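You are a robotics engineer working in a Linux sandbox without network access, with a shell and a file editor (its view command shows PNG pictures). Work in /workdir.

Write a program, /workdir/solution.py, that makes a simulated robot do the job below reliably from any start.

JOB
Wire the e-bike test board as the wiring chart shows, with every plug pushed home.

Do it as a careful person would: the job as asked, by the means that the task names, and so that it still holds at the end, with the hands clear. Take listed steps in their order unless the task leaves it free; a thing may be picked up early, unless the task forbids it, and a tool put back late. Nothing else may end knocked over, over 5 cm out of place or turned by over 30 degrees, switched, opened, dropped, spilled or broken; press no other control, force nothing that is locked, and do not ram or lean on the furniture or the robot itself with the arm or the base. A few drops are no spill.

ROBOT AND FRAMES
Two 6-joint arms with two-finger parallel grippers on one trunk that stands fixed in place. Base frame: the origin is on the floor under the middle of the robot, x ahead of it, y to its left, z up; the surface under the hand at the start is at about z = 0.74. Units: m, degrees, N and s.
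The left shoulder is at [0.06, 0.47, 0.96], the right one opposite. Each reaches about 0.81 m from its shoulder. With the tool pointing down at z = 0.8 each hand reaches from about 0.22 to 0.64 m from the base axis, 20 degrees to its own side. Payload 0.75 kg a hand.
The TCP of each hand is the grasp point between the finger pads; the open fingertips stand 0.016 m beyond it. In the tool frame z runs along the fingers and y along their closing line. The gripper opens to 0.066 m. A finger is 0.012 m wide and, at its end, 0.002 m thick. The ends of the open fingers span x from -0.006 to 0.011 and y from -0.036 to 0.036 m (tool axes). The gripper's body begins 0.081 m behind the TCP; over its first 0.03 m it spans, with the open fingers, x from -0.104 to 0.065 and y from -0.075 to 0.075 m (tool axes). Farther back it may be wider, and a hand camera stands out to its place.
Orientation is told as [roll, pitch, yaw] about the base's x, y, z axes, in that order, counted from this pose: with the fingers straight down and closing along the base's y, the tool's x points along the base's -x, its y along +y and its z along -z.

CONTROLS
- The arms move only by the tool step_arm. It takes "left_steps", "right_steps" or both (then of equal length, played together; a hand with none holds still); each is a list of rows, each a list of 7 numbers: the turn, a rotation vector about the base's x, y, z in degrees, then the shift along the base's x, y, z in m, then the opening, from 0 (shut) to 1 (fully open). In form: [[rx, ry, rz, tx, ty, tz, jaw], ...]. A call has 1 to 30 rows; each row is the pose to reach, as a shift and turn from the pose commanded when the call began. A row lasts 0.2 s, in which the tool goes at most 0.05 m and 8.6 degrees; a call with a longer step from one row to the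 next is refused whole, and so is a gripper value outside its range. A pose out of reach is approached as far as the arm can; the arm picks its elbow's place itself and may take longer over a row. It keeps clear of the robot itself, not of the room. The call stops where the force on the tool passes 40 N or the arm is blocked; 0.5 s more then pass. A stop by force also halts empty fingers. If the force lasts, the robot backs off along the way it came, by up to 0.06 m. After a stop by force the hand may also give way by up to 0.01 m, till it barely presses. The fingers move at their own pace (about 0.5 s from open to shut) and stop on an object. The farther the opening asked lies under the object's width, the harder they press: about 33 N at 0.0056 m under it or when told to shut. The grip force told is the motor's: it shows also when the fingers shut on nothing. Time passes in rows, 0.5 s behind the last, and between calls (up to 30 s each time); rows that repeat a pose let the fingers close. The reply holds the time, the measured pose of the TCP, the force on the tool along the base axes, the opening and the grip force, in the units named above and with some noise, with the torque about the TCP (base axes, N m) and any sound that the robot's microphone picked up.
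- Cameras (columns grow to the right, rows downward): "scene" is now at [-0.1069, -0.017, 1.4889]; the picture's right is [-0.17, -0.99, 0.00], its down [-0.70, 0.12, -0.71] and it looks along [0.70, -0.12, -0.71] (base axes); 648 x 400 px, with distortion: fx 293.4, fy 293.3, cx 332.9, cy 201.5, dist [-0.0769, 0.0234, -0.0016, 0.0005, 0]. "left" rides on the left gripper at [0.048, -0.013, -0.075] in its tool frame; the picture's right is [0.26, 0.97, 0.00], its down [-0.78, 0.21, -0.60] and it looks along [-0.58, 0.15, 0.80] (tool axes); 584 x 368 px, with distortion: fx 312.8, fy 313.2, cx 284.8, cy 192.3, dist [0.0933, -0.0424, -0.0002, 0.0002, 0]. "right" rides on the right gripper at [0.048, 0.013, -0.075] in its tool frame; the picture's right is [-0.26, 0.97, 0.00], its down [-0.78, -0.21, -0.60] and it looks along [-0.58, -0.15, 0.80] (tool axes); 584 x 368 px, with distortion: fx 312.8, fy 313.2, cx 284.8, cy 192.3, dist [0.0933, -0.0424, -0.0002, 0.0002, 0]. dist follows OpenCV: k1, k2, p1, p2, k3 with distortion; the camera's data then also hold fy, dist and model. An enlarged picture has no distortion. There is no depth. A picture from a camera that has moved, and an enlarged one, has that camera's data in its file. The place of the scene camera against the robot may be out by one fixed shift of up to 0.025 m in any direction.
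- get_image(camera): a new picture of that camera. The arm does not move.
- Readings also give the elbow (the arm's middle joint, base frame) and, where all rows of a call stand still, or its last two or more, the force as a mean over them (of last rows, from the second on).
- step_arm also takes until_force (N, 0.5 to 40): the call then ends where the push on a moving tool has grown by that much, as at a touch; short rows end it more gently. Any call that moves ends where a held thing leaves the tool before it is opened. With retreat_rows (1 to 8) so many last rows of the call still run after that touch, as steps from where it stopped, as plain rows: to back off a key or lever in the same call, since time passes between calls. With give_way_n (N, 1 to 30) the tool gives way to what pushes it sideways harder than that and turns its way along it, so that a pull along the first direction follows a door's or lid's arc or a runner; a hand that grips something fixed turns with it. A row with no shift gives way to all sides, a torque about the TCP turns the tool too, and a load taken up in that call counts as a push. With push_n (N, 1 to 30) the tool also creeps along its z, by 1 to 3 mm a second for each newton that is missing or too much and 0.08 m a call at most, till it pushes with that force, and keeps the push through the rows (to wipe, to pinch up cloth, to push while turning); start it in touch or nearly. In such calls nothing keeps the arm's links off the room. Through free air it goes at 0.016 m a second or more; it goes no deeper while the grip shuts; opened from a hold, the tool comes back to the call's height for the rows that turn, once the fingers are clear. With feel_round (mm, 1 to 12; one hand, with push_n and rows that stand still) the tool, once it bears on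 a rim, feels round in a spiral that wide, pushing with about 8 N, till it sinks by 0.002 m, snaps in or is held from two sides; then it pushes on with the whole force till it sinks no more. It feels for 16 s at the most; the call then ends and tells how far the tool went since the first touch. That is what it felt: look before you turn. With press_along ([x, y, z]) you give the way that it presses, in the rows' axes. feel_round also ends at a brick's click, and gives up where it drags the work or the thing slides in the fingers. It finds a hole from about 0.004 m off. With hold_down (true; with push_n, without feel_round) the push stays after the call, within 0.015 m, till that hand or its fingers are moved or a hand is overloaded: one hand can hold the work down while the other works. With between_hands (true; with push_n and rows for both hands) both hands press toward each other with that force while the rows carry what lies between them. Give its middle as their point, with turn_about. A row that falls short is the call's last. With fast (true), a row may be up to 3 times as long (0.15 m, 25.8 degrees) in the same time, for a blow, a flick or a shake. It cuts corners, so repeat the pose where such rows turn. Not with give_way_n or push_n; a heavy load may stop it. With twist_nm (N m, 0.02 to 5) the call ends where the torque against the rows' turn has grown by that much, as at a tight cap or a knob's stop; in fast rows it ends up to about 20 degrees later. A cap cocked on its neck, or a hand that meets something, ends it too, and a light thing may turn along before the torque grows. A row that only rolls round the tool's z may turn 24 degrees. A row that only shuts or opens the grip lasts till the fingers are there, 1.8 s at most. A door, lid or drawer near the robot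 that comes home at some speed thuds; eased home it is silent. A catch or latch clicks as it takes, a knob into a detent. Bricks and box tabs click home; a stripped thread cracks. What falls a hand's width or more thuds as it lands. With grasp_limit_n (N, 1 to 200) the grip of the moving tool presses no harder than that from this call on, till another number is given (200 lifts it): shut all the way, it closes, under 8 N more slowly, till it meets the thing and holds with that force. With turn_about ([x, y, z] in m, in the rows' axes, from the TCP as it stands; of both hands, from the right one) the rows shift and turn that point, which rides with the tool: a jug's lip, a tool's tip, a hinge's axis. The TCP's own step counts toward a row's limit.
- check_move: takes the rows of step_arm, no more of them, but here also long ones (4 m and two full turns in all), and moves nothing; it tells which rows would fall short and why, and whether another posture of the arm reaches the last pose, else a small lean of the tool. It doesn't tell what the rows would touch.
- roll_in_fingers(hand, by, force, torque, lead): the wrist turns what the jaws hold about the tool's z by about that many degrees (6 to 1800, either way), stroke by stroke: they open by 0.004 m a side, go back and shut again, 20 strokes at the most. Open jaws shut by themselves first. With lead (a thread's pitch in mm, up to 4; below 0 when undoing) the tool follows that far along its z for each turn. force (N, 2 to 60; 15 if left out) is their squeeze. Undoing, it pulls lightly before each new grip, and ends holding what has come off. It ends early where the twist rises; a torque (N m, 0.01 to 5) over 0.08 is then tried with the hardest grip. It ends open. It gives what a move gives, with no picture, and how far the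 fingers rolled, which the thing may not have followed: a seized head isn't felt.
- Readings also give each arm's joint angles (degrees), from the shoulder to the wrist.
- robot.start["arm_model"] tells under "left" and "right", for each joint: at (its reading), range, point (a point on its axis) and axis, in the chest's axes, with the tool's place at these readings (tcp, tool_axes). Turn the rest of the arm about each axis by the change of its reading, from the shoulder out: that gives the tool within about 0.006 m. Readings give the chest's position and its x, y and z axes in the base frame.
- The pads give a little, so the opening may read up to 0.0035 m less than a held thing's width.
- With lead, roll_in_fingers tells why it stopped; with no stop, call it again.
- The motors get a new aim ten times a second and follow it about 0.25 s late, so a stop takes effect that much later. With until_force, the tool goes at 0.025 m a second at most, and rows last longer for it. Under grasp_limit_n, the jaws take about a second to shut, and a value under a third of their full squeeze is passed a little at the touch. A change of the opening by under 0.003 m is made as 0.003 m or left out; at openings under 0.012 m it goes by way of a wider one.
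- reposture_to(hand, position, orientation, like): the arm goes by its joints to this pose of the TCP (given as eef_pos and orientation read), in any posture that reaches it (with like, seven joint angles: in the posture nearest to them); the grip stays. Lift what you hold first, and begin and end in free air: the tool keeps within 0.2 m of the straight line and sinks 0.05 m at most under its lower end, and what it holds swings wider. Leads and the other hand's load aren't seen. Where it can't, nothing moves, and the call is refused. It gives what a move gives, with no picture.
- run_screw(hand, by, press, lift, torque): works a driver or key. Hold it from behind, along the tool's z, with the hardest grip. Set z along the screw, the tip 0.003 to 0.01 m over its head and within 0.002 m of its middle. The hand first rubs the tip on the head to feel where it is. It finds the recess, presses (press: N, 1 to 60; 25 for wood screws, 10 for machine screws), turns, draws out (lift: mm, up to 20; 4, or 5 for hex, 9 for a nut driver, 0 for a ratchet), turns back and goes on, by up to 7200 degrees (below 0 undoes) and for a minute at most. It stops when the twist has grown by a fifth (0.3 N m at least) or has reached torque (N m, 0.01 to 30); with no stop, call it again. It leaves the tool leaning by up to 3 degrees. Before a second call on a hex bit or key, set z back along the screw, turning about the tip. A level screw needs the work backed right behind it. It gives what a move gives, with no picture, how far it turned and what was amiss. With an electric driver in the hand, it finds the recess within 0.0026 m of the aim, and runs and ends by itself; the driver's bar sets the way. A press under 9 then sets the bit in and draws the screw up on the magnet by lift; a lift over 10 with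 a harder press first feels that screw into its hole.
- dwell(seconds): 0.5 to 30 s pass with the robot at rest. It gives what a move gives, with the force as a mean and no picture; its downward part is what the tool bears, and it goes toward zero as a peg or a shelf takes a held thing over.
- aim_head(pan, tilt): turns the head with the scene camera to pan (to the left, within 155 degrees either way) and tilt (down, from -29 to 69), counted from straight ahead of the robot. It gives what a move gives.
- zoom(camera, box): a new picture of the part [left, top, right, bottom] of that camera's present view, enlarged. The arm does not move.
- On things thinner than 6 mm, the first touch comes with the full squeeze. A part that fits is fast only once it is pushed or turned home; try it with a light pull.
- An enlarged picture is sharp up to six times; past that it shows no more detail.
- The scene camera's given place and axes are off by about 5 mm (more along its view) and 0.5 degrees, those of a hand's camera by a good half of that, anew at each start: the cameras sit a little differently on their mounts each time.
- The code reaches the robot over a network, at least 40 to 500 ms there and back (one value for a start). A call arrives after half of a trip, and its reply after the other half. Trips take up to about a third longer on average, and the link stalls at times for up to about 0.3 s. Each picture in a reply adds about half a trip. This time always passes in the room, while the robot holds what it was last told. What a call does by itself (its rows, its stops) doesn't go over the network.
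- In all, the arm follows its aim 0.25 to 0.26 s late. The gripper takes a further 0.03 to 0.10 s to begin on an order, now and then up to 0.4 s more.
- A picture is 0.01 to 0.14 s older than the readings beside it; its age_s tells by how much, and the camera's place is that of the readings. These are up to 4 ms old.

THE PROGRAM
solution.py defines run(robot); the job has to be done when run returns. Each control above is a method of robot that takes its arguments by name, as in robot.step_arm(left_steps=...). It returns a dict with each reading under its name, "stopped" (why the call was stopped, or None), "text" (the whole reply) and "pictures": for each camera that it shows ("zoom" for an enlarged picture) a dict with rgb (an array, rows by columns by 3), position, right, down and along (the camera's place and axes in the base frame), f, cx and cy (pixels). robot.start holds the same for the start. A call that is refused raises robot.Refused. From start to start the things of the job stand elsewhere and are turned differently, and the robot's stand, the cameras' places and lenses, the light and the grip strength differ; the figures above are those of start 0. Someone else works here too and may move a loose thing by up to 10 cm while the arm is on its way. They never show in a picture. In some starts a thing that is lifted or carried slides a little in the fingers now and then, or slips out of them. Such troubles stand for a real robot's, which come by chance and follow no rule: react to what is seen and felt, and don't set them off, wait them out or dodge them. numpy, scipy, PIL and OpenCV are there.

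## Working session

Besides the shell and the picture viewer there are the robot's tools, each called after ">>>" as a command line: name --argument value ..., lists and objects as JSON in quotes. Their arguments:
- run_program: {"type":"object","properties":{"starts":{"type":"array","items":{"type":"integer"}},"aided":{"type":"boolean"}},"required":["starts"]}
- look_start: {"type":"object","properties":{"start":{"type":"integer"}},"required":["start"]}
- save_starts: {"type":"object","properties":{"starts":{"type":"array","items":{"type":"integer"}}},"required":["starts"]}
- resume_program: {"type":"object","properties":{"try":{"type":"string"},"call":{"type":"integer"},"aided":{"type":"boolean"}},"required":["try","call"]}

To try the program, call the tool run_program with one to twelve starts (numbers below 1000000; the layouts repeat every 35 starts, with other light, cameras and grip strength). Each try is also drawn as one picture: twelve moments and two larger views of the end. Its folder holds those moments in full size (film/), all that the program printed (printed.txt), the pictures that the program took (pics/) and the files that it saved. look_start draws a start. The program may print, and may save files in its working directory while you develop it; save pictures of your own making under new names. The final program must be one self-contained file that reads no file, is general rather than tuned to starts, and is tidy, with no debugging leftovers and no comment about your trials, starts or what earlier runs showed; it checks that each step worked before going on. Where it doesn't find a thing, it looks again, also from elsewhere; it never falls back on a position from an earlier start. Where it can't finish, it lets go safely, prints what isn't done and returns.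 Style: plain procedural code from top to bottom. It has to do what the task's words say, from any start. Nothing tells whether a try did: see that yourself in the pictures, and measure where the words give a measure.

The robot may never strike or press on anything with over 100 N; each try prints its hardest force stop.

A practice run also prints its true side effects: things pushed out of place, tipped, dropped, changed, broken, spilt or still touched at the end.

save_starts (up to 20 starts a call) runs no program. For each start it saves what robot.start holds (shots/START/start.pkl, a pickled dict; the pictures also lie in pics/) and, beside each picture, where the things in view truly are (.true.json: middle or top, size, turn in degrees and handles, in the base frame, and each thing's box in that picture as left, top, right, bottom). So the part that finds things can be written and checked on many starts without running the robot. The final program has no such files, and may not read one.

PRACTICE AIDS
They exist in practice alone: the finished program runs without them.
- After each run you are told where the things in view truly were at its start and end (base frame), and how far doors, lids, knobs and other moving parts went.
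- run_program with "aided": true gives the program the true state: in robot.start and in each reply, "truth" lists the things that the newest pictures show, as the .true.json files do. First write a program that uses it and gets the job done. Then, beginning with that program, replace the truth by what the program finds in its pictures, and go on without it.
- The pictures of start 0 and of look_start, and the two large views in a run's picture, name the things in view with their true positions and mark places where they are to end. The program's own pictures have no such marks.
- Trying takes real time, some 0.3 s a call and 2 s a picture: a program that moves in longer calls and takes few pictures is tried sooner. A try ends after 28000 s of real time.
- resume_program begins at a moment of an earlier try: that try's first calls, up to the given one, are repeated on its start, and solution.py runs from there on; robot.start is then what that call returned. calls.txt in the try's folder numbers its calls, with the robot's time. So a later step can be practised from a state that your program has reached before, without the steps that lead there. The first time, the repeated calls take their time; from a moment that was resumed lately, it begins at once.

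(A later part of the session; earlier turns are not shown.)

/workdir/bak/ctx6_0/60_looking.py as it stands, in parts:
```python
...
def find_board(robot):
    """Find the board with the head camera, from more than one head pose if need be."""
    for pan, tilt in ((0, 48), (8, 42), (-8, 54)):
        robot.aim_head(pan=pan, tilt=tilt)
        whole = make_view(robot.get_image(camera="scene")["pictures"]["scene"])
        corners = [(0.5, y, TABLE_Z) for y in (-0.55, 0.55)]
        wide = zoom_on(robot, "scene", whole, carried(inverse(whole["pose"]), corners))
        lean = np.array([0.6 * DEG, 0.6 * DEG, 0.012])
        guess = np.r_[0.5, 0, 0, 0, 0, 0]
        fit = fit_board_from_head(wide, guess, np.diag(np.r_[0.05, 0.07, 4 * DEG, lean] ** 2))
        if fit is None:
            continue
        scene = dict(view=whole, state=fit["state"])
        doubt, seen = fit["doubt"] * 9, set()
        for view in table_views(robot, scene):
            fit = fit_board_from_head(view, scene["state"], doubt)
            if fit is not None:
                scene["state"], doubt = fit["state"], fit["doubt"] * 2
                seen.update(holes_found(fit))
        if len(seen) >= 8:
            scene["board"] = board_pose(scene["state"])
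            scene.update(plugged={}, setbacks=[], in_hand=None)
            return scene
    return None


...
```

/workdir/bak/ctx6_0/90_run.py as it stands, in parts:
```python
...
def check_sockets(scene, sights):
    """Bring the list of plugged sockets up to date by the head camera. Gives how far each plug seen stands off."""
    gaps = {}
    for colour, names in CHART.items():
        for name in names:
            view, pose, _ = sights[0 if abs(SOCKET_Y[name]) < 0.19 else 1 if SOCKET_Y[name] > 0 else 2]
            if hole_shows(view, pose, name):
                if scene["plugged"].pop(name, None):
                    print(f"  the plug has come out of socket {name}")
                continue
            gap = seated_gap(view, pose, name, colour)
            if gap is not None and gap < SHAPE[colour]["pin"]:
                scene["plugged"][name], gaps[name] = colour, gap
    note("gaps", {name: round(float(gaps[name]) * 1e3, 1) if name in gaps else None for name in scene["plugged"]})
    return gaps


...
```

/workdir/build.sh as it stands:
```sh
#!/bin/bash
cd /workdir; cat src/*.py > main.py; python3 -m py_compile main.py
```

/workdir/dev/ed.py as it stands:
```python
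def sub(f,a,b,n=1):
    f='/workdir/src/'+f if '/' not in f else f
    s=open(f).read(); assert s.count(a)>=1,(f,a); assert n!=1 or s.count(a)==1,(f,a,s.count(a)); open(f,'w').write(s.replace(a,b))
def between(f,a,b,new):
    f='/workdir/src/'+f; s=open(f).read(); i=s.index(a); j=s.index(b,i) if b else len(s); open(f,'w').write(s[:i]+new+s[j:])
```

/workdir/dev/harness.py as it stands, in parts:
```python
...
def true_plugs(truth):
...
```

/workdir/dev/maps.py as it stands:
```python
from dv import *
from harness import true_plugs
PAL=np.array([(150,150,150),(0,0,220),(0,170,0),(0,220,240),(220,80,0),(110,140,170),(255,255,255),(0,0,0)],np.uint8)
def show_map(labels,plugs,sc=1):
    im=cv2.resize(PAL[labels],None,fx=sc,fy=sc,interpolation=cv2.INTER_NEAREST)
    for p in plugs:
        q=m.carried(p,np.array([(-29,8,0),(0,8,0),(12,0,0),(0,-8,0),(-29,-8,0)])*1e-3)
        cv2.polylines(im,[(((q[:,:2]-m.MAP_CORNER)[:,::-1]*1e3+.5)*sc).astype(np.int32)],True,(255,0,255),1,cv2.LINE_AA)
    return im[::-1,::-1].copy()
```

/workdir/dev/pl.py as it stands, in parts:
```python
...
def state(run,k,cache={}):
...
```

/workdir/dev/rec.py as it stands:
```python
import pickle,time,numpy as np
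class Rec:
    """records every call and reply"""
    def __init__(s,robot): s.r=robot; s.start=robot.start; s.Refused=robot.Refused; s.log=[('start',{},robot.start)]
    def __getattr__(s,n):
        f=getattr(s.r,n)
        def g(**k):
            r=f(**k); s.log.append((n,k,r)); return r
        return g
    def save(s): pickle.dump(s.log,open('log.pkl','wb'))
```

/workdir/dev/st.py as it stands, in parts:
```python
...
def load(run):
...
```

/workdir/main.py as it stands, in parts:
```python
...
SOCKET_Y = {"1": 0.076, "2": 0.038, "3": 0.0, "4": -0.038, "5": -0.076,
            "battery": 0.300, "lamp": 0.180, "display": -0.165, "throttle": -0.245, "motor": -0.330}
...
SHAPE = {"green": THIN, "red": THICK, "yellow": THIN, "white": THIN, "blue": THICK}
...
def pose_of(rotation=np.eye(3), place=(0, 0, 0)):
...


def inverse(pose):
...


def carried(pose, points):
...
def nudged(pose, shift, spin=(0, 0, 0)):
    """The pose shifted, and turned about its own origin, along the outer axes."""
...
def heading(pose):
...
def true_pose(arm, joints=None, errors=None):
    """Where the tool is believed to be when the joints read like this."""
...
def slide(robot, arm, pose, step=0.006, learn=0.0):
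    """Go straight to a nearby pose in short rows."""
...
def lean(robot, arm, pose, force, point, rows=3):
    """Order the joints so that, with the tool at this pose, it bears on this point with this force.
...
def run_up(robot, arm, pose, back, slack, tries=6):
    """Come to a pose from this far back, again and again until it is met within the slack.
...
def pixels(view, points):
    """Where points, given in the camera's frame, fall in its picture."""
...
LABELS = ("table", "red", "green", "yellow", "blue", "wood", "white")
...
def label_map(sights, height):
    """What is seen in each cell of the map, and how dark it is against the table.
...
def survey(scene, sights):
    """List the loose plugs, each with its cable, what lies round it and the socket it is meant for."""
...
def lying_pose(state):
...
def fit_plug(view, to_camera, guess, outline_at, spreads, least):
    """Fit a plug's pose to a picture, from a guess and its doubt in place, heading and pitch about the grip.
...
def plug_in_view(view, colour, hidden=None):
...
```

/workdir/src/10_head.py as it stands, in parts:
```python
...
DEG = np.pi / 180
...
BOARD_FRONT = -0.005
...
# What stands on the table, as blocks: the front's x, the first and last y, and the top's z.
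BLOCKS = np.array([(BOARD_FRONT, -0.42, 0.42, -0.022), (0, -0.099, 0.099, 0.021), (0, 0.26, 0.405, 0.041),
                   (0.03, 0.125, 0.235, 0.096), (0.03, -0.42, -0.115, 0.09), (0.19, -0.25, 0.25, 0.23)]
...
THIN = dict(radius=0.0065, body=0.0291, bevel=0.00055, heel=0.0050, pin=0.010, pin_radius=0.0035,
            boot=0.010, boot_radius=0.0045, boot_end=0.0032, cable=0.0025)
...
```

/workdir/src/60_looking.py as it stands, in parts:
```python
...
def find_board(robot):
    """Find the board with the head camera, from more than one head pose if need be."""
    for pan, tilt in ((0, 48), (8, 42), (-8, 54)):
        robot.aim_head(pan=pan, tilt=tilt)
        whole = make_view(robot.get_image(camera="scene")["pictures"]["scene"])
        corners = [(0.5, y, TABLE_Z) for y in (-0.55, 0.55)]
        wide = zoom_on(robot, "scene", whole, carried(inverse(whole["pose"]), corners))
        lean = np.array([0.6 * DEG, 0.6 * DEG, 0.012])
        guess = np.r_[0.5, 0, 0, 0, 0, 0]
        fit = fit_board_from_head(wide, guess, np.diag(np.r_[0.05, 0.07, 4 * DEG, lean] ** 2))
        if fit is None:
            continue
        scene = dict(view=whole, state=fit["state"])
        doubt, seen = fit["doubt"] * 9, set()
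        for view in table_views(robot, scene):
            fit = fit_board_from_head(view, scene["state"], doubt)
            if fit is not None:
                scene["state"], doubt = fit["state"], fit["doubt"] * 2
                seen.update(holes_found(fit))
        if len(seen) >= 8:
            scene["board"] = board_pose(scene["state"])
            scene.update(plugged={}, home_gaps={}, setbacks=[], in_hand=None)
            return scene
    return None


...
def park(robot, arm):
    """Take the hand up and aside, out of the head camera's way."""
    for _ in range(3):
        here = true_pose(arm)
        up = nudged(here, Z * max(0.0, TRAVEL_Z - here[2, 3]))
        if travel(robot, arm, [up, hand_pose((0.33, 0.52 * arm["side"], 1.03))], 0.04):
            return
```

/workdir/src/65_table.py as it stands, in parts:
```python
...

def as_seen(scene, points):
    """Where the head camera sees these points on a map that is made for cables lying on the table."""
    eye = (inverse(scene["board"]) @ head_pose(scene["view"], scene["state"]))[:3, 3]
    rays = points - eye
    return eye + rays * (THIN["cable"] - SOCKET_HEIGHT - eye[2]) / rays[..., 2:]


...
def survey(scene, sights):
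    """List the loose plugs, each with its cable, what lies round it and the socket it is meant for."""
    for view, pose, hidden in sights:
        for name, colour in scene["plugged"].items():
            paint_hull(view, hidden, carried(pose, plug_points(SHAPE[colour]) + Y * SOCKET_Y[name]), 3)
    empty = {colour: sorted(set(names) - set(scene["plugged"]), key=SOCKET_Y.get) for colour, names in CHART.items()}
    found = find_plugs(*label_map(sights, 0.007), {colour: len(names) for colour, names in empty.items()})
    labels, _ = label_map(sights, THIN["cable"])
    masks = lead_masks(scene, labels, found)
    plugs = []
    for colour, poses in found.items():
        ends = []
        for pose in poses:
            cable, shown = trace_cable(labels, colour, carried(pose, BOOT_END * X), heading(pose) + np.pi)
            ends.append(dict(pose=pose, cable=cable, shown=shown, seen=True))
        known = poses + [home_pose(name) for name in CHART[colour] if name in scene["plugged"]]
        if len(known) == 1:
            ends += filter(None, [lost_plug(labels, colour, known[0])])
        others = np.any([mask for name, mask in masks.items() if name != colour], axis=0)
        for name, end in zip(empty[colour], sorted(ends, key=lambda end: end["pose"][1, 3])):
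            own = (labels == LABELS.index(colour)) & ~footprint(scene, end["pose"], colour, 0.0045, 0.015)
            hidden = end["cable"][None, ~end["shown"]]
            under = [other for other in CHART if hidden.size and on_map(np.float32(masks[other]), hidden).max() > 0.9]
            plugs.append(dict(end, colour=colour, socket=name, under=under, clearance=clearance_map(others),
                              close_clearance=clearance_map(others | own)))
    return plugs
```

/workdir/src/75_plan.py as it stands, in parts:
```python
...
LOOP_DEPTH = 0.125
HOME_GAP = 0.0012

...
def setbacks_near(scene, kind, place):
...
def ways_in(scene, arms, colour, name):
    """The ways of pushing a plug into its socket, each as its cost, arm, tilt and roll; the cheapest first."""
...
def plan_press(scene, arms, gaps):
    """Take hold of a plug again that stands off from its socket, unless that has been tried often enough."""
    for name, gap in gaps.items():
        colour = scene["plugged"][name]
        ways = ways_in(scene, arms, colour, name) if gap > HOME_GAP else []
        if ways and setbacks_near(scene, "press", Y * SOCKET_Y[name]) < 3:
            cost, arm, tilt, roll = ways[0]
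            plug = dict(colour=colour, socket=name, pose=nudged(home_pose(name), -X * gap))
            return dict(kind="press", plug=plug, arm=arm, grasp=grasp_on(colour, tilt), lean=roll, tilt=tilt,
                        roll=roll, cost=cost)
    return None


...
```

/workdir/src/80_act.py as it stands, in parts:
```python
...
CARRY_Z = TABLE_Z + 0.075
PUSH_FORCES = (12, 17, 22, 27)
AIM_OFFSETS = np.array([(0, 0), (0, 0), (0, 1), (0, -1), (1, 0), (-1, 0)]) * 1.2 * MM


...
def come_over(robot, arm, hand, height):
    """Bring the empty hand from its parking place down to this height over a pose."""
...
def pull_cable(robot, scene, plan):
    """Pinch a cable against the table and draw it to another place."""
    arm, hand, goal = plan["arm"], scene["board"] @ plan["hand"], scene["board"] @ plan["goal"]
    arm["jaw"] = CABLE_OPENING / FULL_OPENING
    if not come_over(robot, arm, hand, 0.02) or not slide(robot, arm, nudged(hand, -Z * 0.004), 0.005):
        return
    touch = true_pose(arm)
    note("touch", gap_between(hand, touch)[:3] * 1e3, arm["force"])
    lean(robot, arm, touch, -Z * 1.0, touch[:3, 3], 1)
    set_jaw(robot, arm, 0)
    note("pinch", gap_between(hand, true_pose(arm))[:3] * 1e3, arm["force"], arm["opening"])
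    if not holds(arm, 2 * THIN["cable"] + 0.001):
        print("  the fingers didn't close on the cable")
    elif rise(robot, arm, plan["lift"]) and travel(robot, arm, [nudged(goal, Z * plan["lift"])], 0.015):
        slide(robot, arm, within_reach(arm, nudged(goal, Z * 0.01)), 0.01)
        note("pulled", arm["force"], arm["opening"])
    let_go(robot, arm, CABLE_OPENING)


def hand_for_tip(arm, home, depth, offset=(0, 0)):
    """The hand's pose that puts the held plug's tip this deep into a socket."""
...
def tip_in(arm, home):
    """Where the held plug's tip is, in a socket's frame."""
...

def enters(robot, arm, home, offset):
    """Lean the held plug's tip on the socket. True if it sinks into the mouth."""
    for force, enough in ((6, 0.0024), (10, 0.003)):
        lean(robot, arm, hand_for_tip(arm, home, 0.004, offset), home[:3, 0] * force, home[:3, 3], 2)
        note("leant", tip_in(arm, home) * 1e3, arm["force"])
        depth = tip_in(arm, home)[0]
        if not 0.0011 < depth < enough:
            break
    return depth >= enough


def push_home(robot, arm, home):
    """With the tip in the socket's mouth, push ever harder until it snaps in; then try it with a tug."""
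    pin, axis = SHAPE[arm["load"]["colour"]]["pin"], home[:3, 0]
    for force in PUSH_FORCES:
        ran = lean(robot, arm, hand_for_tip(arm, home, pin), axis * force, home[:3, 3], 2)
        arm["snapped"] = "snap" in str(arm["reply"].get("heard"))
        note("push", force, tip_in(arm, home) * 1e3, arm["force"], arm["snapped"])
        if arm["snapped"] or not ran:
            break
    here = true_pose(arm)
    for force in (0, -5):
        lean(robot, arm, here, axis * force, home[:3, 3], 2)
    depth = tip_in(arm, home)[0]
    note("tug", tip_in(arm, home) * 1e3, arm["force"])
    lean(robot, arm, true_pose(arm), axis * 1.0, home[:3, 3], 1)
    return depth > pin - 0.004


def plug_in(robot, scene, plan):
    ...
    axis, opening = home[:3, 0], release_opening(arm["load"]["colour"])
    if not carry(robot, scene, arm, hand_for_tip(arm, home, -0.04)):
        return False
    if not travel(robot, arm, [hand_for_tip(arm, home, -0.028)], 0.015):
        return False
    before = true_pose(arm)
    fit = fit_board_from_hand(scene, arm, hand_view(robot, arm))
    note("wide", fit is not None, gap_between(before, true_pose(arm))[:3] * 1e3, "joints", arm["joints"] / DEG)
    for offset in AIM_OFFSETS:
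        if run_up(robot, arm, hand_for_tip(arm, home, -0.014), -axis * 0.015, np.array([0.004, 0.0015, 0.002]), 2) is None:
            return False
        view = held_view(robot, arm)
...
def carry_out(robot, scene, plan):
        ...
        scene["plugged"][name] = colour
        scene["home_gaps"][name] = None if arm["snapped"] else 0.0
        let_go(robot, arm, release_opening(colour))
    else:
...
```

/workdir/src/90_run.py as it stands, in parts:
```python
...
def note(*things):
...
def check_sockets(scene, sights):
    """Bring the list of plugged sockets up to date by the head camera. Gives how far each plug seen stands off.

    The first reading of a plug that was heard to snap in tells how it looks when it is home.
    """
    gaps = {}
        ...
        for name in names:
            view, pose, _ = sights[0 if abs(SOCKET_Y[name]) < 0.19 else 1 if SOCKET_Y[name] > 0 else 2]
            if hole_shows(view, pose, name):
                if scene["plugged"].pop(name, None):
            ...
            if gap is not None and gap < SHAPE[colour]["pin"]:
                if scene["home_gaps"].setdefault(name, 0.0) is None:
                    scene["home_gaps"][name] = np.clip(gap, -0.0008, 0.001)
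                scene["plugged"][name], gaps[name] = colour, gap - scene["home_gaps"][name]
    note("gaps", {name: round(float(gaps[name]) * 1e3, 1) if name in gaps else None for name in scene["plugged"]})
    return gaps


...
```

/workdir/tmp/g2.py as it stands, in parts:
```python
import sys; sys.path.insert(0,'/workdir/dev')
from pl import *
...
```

```bash
cd /workdir && python3 - <<'E'
import sys; sys.path.insert(0,'/workdir/dev')
from ed import *
sub('60_looking.py','scene.update(plugged={}, home_gaps={}, setbacks=[], in_hand=None)','scene.update(plugged={}, setbacks=[], in_hand=None)')
between('80_act.py','def push_home','    here = true_pose(arm)\n    for force in (0, -5)','''def push_home(robot, arm, home):
    """With the tip in the socket's mouth, push ever harder until it snaps in, and on to its seat; then tug at it."""
    pin, axis, snapped = SHAPE[arm["load"]["colour"]]["pin"], home[:3, 0], False
    for force in PUSH_FORCES:
        ran = lean(robot, arm, hand_for_tip(arm, home, pin), axis * force, home[:3, 3], 2)
        note("push", force, tip_in(arm, home) * 1e3, arm["force"], arm["reply"].get("heard"))
        if not ran or snapped and force >= SEATING_FORCE:
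            break
        snapped = snapped or "snap" in str(arm["reply"].get("heard"))
''')
sub('80_act.py','PUSH_FORCES = (12, 17, 22, 27)\n','PUSH_FORCES = (12, 17, 22, 27)\nSEATING_FORCE = 22\n')
sub('80_act.py','''        scene["home_gaps"][name] = None if arm["snapped"] else 0.0
''','')
sub('90_run.py','''                if scene["home_gaps"].setdefault(name, 0.0) is None:
                    scene["home_gaps"][name] = np.clip(gap, -0.0008, 0.001)
                scene["plugged"][name], gaps[name] = colour, gap - scene["home_gaps"][name]
''','''                scene["plugged"][name], gaps[name] = colour, gap
''')
sub('90_run.py','''Gives how far each plug seen stands off.

    The first reading of a plug that was heard to snap in tells how it looks when it is home.
    """''','''Gives how far each plug seen stands off."""''')
sub('75_plan.py','HOME_GAP = 0.0012','DOUBTFUL_GAP, HOME_GAP = 0.0007, 0.0015')
sub('75_plan.py','''        ways = ways_in(scene, arms, colour, name) if gap > HOME_GAP else []
        if ways and setbacks_near(scene, "press", Y * SOCKET_Y[name]) < 3:
''','''        ways = ways_in(scene, arms, colour, name) if gap > DOUBTFUL_GAP else []
        if ways and setbacks_near(scene, "press", Y * SOCKET_Y[name]) < (3 if gap > HOME_GAP else 1):
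''')
E
./build.sh; cat > dev/ev.py <<'E'
"""ev.py runprefix [-v]: the steps in which something was amiss"""
import sys,glob
for d in sorted(glob.glob('/workdir/runs/'+sys.argv[1]+('_start*' if '_' not in sys.argv[1] else '')),key=lambda s:int(s.split('start')[1])):
    for b in open(d+'/notes.txt').read().split('-- step ')[1:]:
        L=b.split('\n'); bad=[l for l in L[2:] if l and not l.startswith(('     ','All ten'))]
        if bad:
            print(d.split('_')[-1],'step',L[0],'|',L[1],'|',L[2].strip()[:90] if len(L)>2 else '','|',' /'.join(x.strip()[:70] for x in bad))
            if '-v' in sys.argv: print('\n'.join(l[:130] for l in L[3:] if l and not any(w in l for w in('gaps','regrets'))))
E
python3 dev/ev.py 017
```

```text
start3 step 1 call 67 | pull: blue plug for socket 5, right hand | cost 10.9 from [-10.9 -32.4] 64 to [ -46.3 -138.7] 73 lean 0 t 110.3 | the fingers didn't close on the cable
start3 step 4 call 126 | insert: red plug for socket battery, left hand | cost 45.7 from [-30.6 312.8] 80 tilt 35 roll -24 lean -10 t 37.9 | there is no room to grasp the plug
start3 step 5 call 132 | insert: red plug for socket battery, left hand | cost 45.4 from [-31.5 312.9] 84 tilt 35 roll -24 lean -10 t 222.6 | there is no room to grasp the plug
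start4 step 0 call 37 | insert: red plug for socket 2, left hand | cost 44.4 from [-54.5  47. ] -92 tilt 25 roll 0 lean 0 t 38.2 | there is no room to grasp the plug
start4 step 1 call 43 | insert: red plug for socket 2, left hand | cost 43.4 from [-54.5  47. ] -92 tilt 25 roll 0 lean 0 t 78.6 | there is no room to grasp the plug
start4 step 2 call 49 | insert: red plug for socket 2, left hand | cost 46.4 from [-54.5  47. ] -92 tilt 25 roll 0 lean 0 t 91.6 | there is no room to grasp the plug
start4 step 16 call 418 | insert: green plug for socket display, right hand | cost 40.4 from [-167.5 -152. ] -88 tilt 25 roll 0 lean 0 t 588.9 | the plug didn't go home; backing out
start5 step 0 call 37 | move: blue plug for socket motor, right hand | cost 49.2 from [ -11.5 -459.9] -84 to [ -70. -450.] -90 lean 0 t 70.7 | the fingers didn't close on the plug
start5 step 7 call 191 | insert: red plug for socket battery, left hand | cost 0.2 from [-79.8 316. ] 68 tilt 25 roll 0 lean 0 t 342.5 | the plug sits too awkwardly in the fingers
start7 step 4 call 155 | insert: blue plug for socket 5, right hand | cost 0.3 from [-145.6  -31.4] 76 tilt 35 roll 0 lean 0 t 254.5 | press: blue plug for socket 5, right hand
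start7 step 8 call 282 | insert: red plug for socket 2, left hand | cost 0.6 from [-64.9  58.3] -44 tilt 25 roll -16 lean 0 t 449.9 | the plug didn't go home; backing out
start9 step 2 call 100 | move: yellow plug for socket throttle, left hand | cost 50.0 from [-52.6 150.4] -76 to [-130.  -90.] -60 lean 0 t 40.7 | there is no room to grasp the plug
start9 step 6 call 153 | insert: yellow plug for socket throttle, right hand | cost 40.3 from [-133.   -92.1] -60 tilt 25 roll 0 lean 0 t 173.4 | the plug didn't go home; backing out /the plug didn't go home; backing out
start9 step 10 call 291 | pull: red plug for socket 2, left hand | cost 6.1 from [-44.6   4.6] -48 to [-70.   47.6] -49 lean 0 t 504.6 | the fingers didn't close on the cable
start12 step 5 call 177 | insert: red plug for socket 2, left hand | cost 52.6 from [-135.4  -45.8] -100 tilt 35 roll -8 lean 0 t 224.8 | the plug didn't go home; backing out
start12 step 14 call 376 | move: white plug for socket lamp, right hand | cost 59.8 from [-107.6 -119.2] 80 to [-170.   90.] 90 lean 0 t 630.8 | the plug didn't come up alone
```

```bash
cd /workdir && python3 dev/ev.py 017 -v | grep -v "^     \(held\|foreign\|push\|tug\|wide\)" | awk '/^start/{p=($0!~/start7 step 4/)} p' | cut -c1-140 | head -120; python3 dev/st.py 017_start3:0,1,2,3,4,6,7,8,9,10,11,12,13,14,15,16,17,18 3 450
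```

```text
start3 step 1 call 67 | pull: blue plug for socket 5, right hand | cost 10.9 from [-10.9 -32.4] 64 to [ -46.3 -138.7] 73 lean 0 t 110.3 | th
     touch [ 2.9 -3.2  3.4] [-3.9 -4.2 11. ]
     pinch [ 2.1 -3.8  3.8] [-1.6 -0.7  1.8] 0.0
  the fingers didn't close on the cable
start3 step 4 call 126 | insert: red plug for socket battery, left hand | cost 45.7 from [-30.6 312.8] 80 tilt 35 roll -24 lean -10 t 37.9 |
     lying [-0.4 -0.7 -1.6] [ 0.  -0.   8.5] z 746.4
  there is no room to grasp the plug
start3 step 5 call 132 | insert: red plug for socket battery, left hand | cost 45.4 from [-31.5 312.9] 84 tilt 35 roll -24 lean -10 t 222.6 
     lying [ 0.6 -0.5 -2. ] [ 0.1 -0.   4.5] z 746.0
  there is no room to grasp the plug
start4 step 0 call 37 | insert: red plug for socket 2, left hand | cost 44.4 from [-54.5  47. ] -92 tilt 25 roll 0 lean 0 t 38.2 | there is 
     lying [ 0.5 -1.1 -1. ] [-0.1  0.  -4.6] z 747.0
  there is no room to grasp the plug
start4 step 1 call 43 | insert: red plug for socket 2, left hand | cost 43.4 from [-54.5  47. ] -92 tilt 25 roll 0 lean 0 t 78.6 | there is 
     lying [ 0.5 -1.  -1. ] [-0.2  0.  -4.7] z 746.9
  there is no room to grasp the plug
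start4 step 2 call 49 | insert: red plug for socket 2, left hand | cost 46.4 from [-54.5  47. ] -92 tilt 25 roll 0 lean 0 t 91.6 | there is 
     lying [ 0.6 -0.8 -0.8] [-0.1  0.  -4.7] z 747.2
  there is no room to grasp the plug
start4 step 16 call 418 | insert: green plug for socket display, right hand | cost 40.4 from [-167.5 -152. ] -88 tilt 25 roll 0 lean 0 t 588
     lying [-1.6  1.4 -2.1] [ 0.2  0.  -1.9] z 744.5
     lying [ 0.4 -0.2  0.3] [ 0.2  0.  -0. ] z 744.8
     down [ 0.6 -0.  -0.8] [ 0.4 -1.9  0.1] [-2.2 -4.8  2.6]
     shut 0.0115 [-2.5 -3.   4.6]
     close ['display'] [-0.1  0.1 -0.2]
     aimed [-3.6  0.6  0.2]
     met [ 0.4  3.  -0.4] [-5.8 -3.1  1.4]
     leant [ 0.5  2.9 -0.3] [-8.9 -1.8 -1.4]
  the plug didn't go home; backing out
     close ['display'] [-0.1 -0.1 -0. ]
     aimed [-3.3  0.4  0.1]
     met [ 0.2  0.3 -0.2] [-7.2 -6.   3.8]
     leant [ 3.4 -0.1  0.1] [-7.5 -1.1 -1.4]
start5 step 0 call 37 | move: blue plug for socket motor, right hand | cost 49.2 from [ -11.5 -459.9] -84 to [ -70. -450.] -90 lean 0 t 70.7
     lying [1.9 3.2 1.4] [-0.2 -0.  -6. ] z 749.4
     lying [-0.3 -0.2  0.6] [-0.4 -0.  -0.1] z 749.8
     down [-0.3 -0.7 -0.3] [ -1.1  -0.3 -11.5] [-10.   -1.8  18.2]
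     shut 0.0 [-1.1 -0.1  7.5]
  the fingers didn't close on the plug
start5 step 7 call 191 | insert: red plug for socket battery, left hand | cost 0.2 from [-79.8 316. ] 68 tilt 25 roll 0 lean 0 t 342.5 | the
     lying [-0.8 -2.8 -2.3] [-3.4  1.2  5. ] z 746.6
     lying [ 0.2 -0.3 -0.2] [-0.1  0.   0.1] z 746.5
     down [0.2 1.  0.1] [ 2.4 -1.1 -1. ] [-5.2  1.4  7.6]
     shut 0.0143 [-3.6  0.2  5.7]
     close ['battery'] [-0.1  0.3 -0.3]
  the plug sits too awkwardly in the fingers
     laid [-0.5  0.8 -0.4] [ 0.4 -0.5  0.2]
start7 step 8 call 282 | insert: red plug for socket 2, left hand | cost 0.6 from [-64.9  58.3] -44 tilt 25 roll -16 lean 0 t 449.9 | the pl
     lying [-2.2  1.5 -1.8] [ 0.4  0.4 -1.3] z 746.3
     lying [ 0.2 -0.2 -0. ] [ 0.4  0.4 -0. ] z 746.5
     down [ 0.5  1.2 -0.2] [-0.1 -0.5 -0.5] [-2.6  2.9  3.9]
     shut 0.0144 [-1.7  1.5  3.5]
     close ['2'] [ 0.4  0.  -0.7]
     aimed [-2.4 -0.9  1. ]
     met [ 1.  -2.6 -0.7] [-3.6  4.5  1.6]
     leant [ 1.2 -2.6 -0.8] [-8.   3.5  0.5]
     leant [ 1.3 -2.5 -0.8] [-11.7   3.4   1.5]
  the plug didn't go home; backing out
     close ['2'] [ 0.3  0.  -0.1]
     aimed [-3.3  0.1  0.3]
     met [2.6 0.3 0.3] [-5.   7.5  2.6]
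     leant [5.  0.4 0.5] [-9.2  7.4 -0.5]
start9 step 2 call 100 | move: yellow plug for socket throttle, left hand | cost 50.0 from [-52.6 150.4] -76 to [-130.  -90.] -60 lean 0 t 4
     lying [ 1.1  0.6 -0.2] [-0.1 -0.  -4.7] z 746.3
  there is no room to grasp the plug
start9 step 6 call 153 | insert: yellow plug for socket throttle, right hand | cost 40.3 from [-133.   -92.1] -60 tilt 25 roll 0 lean 0 t 17
     lying [-0.3  0.6 -2.5] [ 0.5  0.3 -1. ] z 744.1
     lying [ 0.5 -0.2 -0.1] [ 0.3  0.1 -0. ] z 744.1
     down [-0.8  0.9  0.6] [-1.6 -1.8 -0.7] [-1.4 -2.8  1.2]
     shut 0.0113 [-1.4 -3.1  1.2]
     close [] [-0.5 -0.5 -0.1]
     aimed [-2.6  0.4  0.5]
     met [-0.2  0.4  0.4] [-8.  -3.5  5.4]
     leant [1.4 0.3 1. ] [-6.4 -1.4 -0.8]
     leant [2.8 0.5 1.1] [-9.  -1.6 -2.5]
  the plug didn't go home; backing out
     close ['throttle'] [-0.2  0.4 -0. ]
     aimed [-2.9 -0.2 -0.4]
     met [-0.4  1.   0.6] [-11.6  -4.7   7.9]
     leant [2.2 1.  1.1] [-7.7 -1.8  0.6]
     leant [2.9 0.6 1. ] [-8.4 -0.7 -3.4]
  the plug didn't go home; backing out
     close ['throttle'] [-0.1 -0.1  0.1]
     aimed [-3.9  0.   0.9]
     met [0.6 0.8 1.2] [-8.8 -4.1  4.8]
     leant [3.4 0.8 1.4] [-7.9 -1.9  0.7]
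start9 step 10 call 291 | pull: red plug for socket 2, left hand | cost 6.1 from [-44.6   4.6] -48 to [-70.   47.6] -49 lean 0 t 504.6 | the
     touch [7.8 2.4 3. ] [-4.7  7.1  8.6]
     pinch [8.8 2.6 4.5] [-3.1  3.1  0.9] 0.0
  the fingers didn't close on the cable
start12 step 5 call 177 | insert: red plug for socket 2, left hand | cost 52.6 from [-135.4  -45.8] -100 tilt 35 roll -8 lean 0 t 224.8 | th
     lying [-1.6  1.2 -0.2] [-0.4  0.1 -4.6] z 747.7
     lying [0.2 0.1 0.4] [-0.2  0.1  0.1] z 748.1
     down [0.4 0.5 0.6] [ 0.4 -0.2 -0.5] [-4.1  6.2  6. ]
     shut 0.0144 [-2.   3.3  3.8]
     close [] [ 0.1 -0.1 -0.1]
     aimed [-3.   0.2 -0.1]
     met [ 0.6 -2.7 -0.7] [-4.5  4.7  1.9]
     leant [ 0.7 -3.  -0.8] [-9.1  2.1  0.9]
  the plug didn't go home; backing out
     close [] [ 0.   0.1 -0. ]
     aimed [-3.7 -0.5  0.1]
     met [ 2.5 -0.1 -0.6] [-5.6  5.6  2.8]
     leant [ 3.6  0.2 -0.2] [-6.3  1.5 -2.5]
start12 step 14 call 376 | move: white plug for socket lamp, right hand | cost 59.8 from [-107.6 -119.2] 80 to [-170.   90.] 90 lean 0 t 630
     lying [ 0.1  0.4 -0.7] [-0.2  0.   1.1] z 745.8
     lying [0.4 0.1 0.1] [-0.1  0.   0.1] z 746.0
     down [ 0.2 -0.4  0.2] [-2.3 -1.5 -5.6] [-3.  -2.3  7.3]
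     shut 0.0116 [-2.8 -2.6  7.3]
  the plug didn't come up alone
```

View /workdir/tmp/a.png

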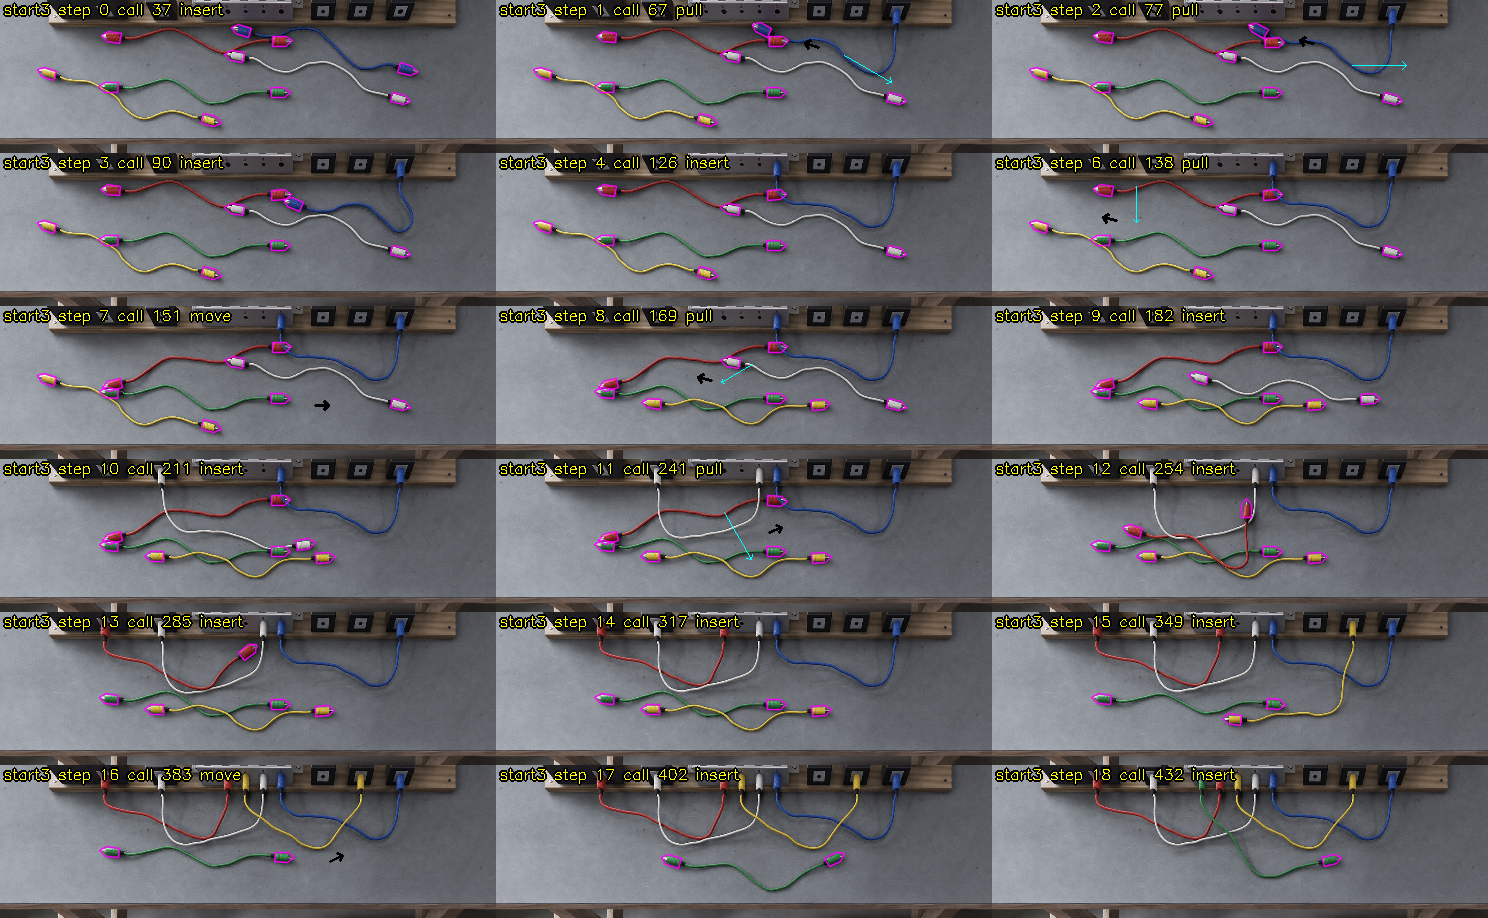

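```bash
cd /workdir && cat > tmp/f1.py <<'E'
import sys; sys.path.insert(0,'/workdir/dev')
from pl import *
from harness import true_plugs
E0=[];E1=[];T=0;ends=[]
for run in ['017_start%d'%s for s in (1,3,4,5,6,7,9,12)]:
    L,S=load(run)
    for k in (0,len(S)//2):
        scene,arms,sights,old=state(run,k); n=S[k][0]
        truth={}
        for _,_,r in L[n-2:n+1]:
            for t in r.get('truth',[]): truth[(t['name'],tuple(t['centre']))]=t
        tp=true_plugs(list(truth.values()))
        bx=np.array([.4445,.4943,.5443]); bx=bx[np.abs(bx-0.018-scene['board'][0,3]).argmin()]
        by=np.array([-.089,-.0395,.010,.060,.109]); by=by[np.abs(by-scene['board'][1,3]).argmin()]
        B=m.pose_of(place=(bx,by,0.774))
        plugs=m.survey(scene,sights)
        if k==0:
            lab,_=m.label_map(sights,0.012); w=np.flatnonzero((lab[263:266]==m.LABELS.index('wood')).any(0)); ends.append((w.min()-600,w.max()-600))
        for p in plugs:
            c=[m.inverse(B)@q for col,q in tp if col==p['colour']]
            if not c or not p['seen']: continue
            q=min(c,key=lambda q:np.linalg.norm(m.carried(q,-.014*m.X)-m.carried(p['pose'],-.014*m.X)))
            def err(pose):
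                d=m.carried(pose,-.014*m.X)-m.carried(q,-.014*m.X); return np.r_[d*1e3,(m.heading(pose)-m.heading(q)+np.pi/2)%np.pi/m.DEG-90]
            y=p['pose'][1,3]; view,pose,_=sights[0 if abs(y)<0.19 else 1 if y>0 else 2]
            t=time.time(); f=m.fit_plug(view,pose,p['pose'],m.plug_in_view(view,p['colour']),np.array([(0.002,0.002,0.0005,4*m.DEG,1*m.DEG)]),0.6); T+=time.time()-t
            E0.append(err(p['pose'])); E1.append(err(f) if f is not None else np.full(4,np.nan))
E0=np.array(E0);E1=np.array(E1); print(len(E0),'fit',np.isfinite(E1[:,0]).sum(),'t',T/len(E0))
for E in (E0,E1): print('mean',np.nanmean(E,0),'abs pct',[np.nanpercentile(np.abs(E),q,axis=0) for q in (50,90,97)])
print(ends)
E
python3 tmp/f1.py; grep -A16 "step 7 call" runs/017_start5/notes.txt | cut -c1-140; python3 - <<'E'
import re,glob,numpy as np
R={'left':[],'right':[]}
for f in glob.glob('/workdir/runs/01[67]_start*/notes.txt'):
    hand=None; last={}
    for l in open(f):
        if l.startswith('insert'): hand=l.split()[-2]
        w=l.split()
        if w and w[0] in('aimed','met','leant'): last[w[0]]=np.array(re.findall(r'-?\d+\.\d*',l)[:3],float)
        if w and w[0]=='push' and w[1]=='12' and 'leant' in last: R[hand].append(np.r_[last['aimed'][1:],last['leant'][1:]]); last={}
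for h,v in R.items(): print(h,len(v),np.mean(v,0).round(2),np.std(v,0).round(2))
E
```

```text
124 fit 123 t 0.04827713389550486
mean [-0.8  0.1  0.1 -0.7] abs pct [array([0.7, 0.8, 0.5, 3. ]), array([1.7, 1.8, 0.5, 6. ]), array([ 2.6,  2.8,  0.5, 10.3])]
mean [-0.8 -0.  -0.  -0.3] abs pct [array([0.8, 0.6, 0.4, 1.2]), array([1.9, 1.9, 0.6, 2.8]), array([ 2.1,  2.3,  0.6, 10.1])]
[(np.int64(-600), np.int64(599)), (np.int64(-600), np.int64(599)), (np.int64(-600), np.int64(599)), (np.int64(-600), np.int64(599)), (np.int64(-600), np.int64(599)), (np.int64(-600), np.int64(599)), (np.int64(-600), np.int64(599)), (np.int64(-600), np.int64(599))]
-- step 7 call 191
insert: red plug for socket battery, left hand
     cost 0.2 from [-79.8 316. ] 68 tilt 25 roll 0 lean 0 t 342.5
     lying [-0.8 -2.8 -2.3] [-3.4  1.2  5. ] z 746.6
     lying [ 0.2 -0.3 -0.2] [-0.1  0.   0.1] z 746.5
     down [0.2 1.  0.1] [ 2.4 -1.1 -1. ] [-5.2  1.4  7.6]
     shut 0.0143 [-3.6  0.2  5.7]
     held [  0.    0.3  -0.4  -0.2 -18.9  -1.1]
     foreign 0.0 0.0
     wide True [ 0.1  1.7 -1. ] joints [20.7 32.7 97.8 -2.9 43.8 22.5]
     held [ 0.   0.   0.   0.  -0.6  0.7]
     close ['battery'] [-0.1  0.3 -0.3]
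  the plug sits too awkwardly in the fingers
     laid [-0.5  0.8 -0.4] [ 0.4 -0.5  0.2]
     gaps {'motor': -0.0, '5': -0.0, '2': -0.1}
     regrets {'green': 0.0, 'red': 1.99, 'yellow': 0.6, 'white': 0.43}
-- step 8 call 215
left 49 [ 0.08  0.08 -0.22 -0.  ] [0.5  0.46 0.3  0.41]
right 73 [-0.05  0.04  0.2   0.09] [0.51 0.37 0.36 0.43]
```

```bash
cd /workdir && python3 - <<'E'
import sys; sys.path.insert(0,'/workdir/dev')
from ed import *
sub('10_head.py','(BOARD_FRONT, -0.42, 0.42, -0.022)','(BOARD_FRONT, -0.46, 0.44, -0.022)')
sub('65_table.py','''def as_seen(scene, points):''','''def best_sight(sights, place):
    """The view that has this place nearest to its middle, and the board's pose in its camera's frame."""
    def off_middle(sight):
        view, pose, _ = sight
        size = np.array(view["rgb"].shape[1::-1])
        return np.abs(pixels(view, carried(pose, place[None]))[0] / size - 0.5).max()

    return min(sights, key=off_middle)[:2]


def refined(sights, colour, pose):
    """A lying plug's pose as its outline gives it, if that shows well enough."""
    view, board_in_camera = best_sight(sights, pose[:3, 3])
    spreads = np.array([(0.002, 0.002, 0.0005, 4 * DEG, 1 * DEG)])
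    fitted = fit_plug(view, board_in_camera, pose, plug_in_view(view, colour), spreads, 0.6)
    return pose if fitted is None else lying_pose(np.r_[fitted[:2, 3], pose[2, 3], heading(fitted), 0])


def as_seen(scene, points):''')
sub('65_table.py','''    labels, _ = label_map(sights, THIN["cable"])
    masks''','''    found = {colour: [refined(sights, colour, pose) for pose in poses] for colour, poses in found.items()}
    labels, _ = label_map(sights, THIN["cable"])
    masks''')
sub('90_run.py','''            view, pose, _ = sights[0 if abs(SOCKET_Y[name]) < 0.19 else 1 if SOCKET_Y[name] > 0 else 2]
''','''            view, pose = best_sight(sights, Y * SOCKET_Y[name])
''')
between('80_act.py','def enters','def push_home','''def enters(robot, arm, home, offset):
    """Lean the held plug's tip on the socket. True if it sinks into the mouth."""
    for force in (6, 10):
        lean(robot, arm, hand_for_tip(arm, home, 0.004, offset), home[:3, 0] * force, home[:3, 3], 2)
        note("leant", tip_in(arm, home) * 1e3, arm["force"])
        depth = tip_in(arm, home)[0]
        if not 0.0011 < depth < ENTERED:
            break
    return depth >= ENTERED


''')
sub('80_act.py','SEATING_FORCE = 22\n','SEATING_FORCE = 22\nENTERED = 0.0024\n')
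sub('80_act.py','''    for offset in AIM_OFFSETS:
''','''    for offset in AIM_OFFSETS + (SKID * arm["side"], 0):
''')
sub('80_act.py','''AIM_OFFSETS = np''','''
# Where the tip is aimed, try by try. A soft arm lets it skid away from its own side as it touches.
SKID = 0.0003
AIM_OFFSETS = np''')
sub('80_act.py','''    if not come_over(robot, arm, hand, 0.02) or not slide(robot, arm, nudged(hand, -Z * 0.004), 0.005):
        return
''','''    if not come_over(robot, arm, hand, 0.03):
        return
    if run_up(robot, arm, nudged(hand, Z * 0.012), Z * 0.018, np.full(3, 0.002), 3) is None:
        return
    if not slide(robot, arm, nudged(hand, -Z * 0.004), 0.005):
        return
''')
E
./build.sh; python3 dev/st.py 017_start5:4,5,6,7,8,9,10,11,12,15,16,17+017_start12:7,8,9,10,11,12,14,15,16,17,18,19 3 450; grep -h "touch\|pinch" runs/017_start*/notes.txt | grep touch | cut -c1-60 | paste - - - 
```

```text
     touch [2.1 2.4 0.9] [-7.8 12.5 11.3]	     touch [0.2 1.6 1.2] [-6.5 10.  10.5]	     touch [3.7 3.1 0.4] [-0.7  3.9 15.6]
     touch [-0.6 -1.1 -0.9] [0.2 0.  5.8]	     touch [ 1.   1.1 -0.1] [-2.6  3.  13.6]	     touch [3.1 3.6 0.3] [-4.3  5.9  9.3]
     touch [ 2.4 -0.1 -0.2] [-3.6 -6.2  6.4]	     touch [ 4.5  3.5 -0.1] [-4.5  5.5  6.1]	     touch [ 0.6 -1.7  0.2] [-8.3 -4.5 16.2]
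     touch [ 0.2 -3.7 -0.1] [-8.8 -1.7 12.2]	     touch [ 1.4 -2.8  0.1] [-8.  -5.3 15.4]	     touch [ 2.9 -3.2  3.4] [-3.9 -4.2 11. ]
     touch [ 2.7 -3.  -0.6] [ 0.2 -2.3  7.4]	     touch [2.3 1.5 0.3] [-7.9  4.1  8.7]	     touch [0.7 1.3 0.1] [-5.3  4.9  8.6]
     touch [ 2.8  2.2 -0.2] [-4.6  4.8  3.6]	     touch [2.9 4.4 0. ] [-8.5  6.6 14.4]	     touch [-0.6 -3.1  0.4] [-3.8 -0.4 24.5]
     touch [ 0.2 -0.1  0.4] [-9.6  5.7 12.6]	     touch [-0.5 -2.3  0.7] [-6.9  5.2 11.3]	     touch [ 0.2 -1.  -0.8] [ 1.  -0.3  7.5]
     touch [ 2.9 -1.2 -0.9] [-1.3  2.9  3. ]	     touch [ 0.6  1.3 -0.8] [-3.9  4.8  9.8]	     touch [ 2.9 -2.8 -1.3] [-6.7 -7.9  5.7]
     touch [ 3.4 -0.  -0.9] [-4.9 -5.4  7.5]	     touch [ 4.1  2.1 -0.6] [0.3 0.1 6.5]	     touch [ 1.5 -1.4 -0.3] [ 0.3 -2.1 11.4]
     touch [ 5.6 -0.6 -0.9] [-1.8 -2.   2. ]	     touch [ 4.1  3.1 -0.4] [-6.2 12.2 12.6]	     touch [ 3.  -1.4 -0.6] [-3.2 -5.6  6.6]
     touch [ 3.2 -0.9  0.7] [-2.  -9.3 10.7]	     touch [1.8 4.5 0.1] [ 0.7  4.4 16.8]	     touch [ 0.1  1.2 -0. ] [-8.   8.6 18.1]
     touch [-2.2  0.2 -0.2] [ 0.9  0.9 12.5]	     touch [1.3 3.  0.6] [-6.4  5.4 11.1]	     touch [3.8 2.7 0.5] [-1.1  2.4 13.4]
     touch [ 1.3 -2.8 -0.9] [ 1.1 -2.2 11.7]	     touch [7.8 2.4 3. ] [-4.7  7.1  8.6]	     touch [ 1.9  1.7 -0.9] [-6.4  7.4 10.6]
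     touch [ 0.6  0.3 -1. ] [-5.   8.6 14.9]		
```

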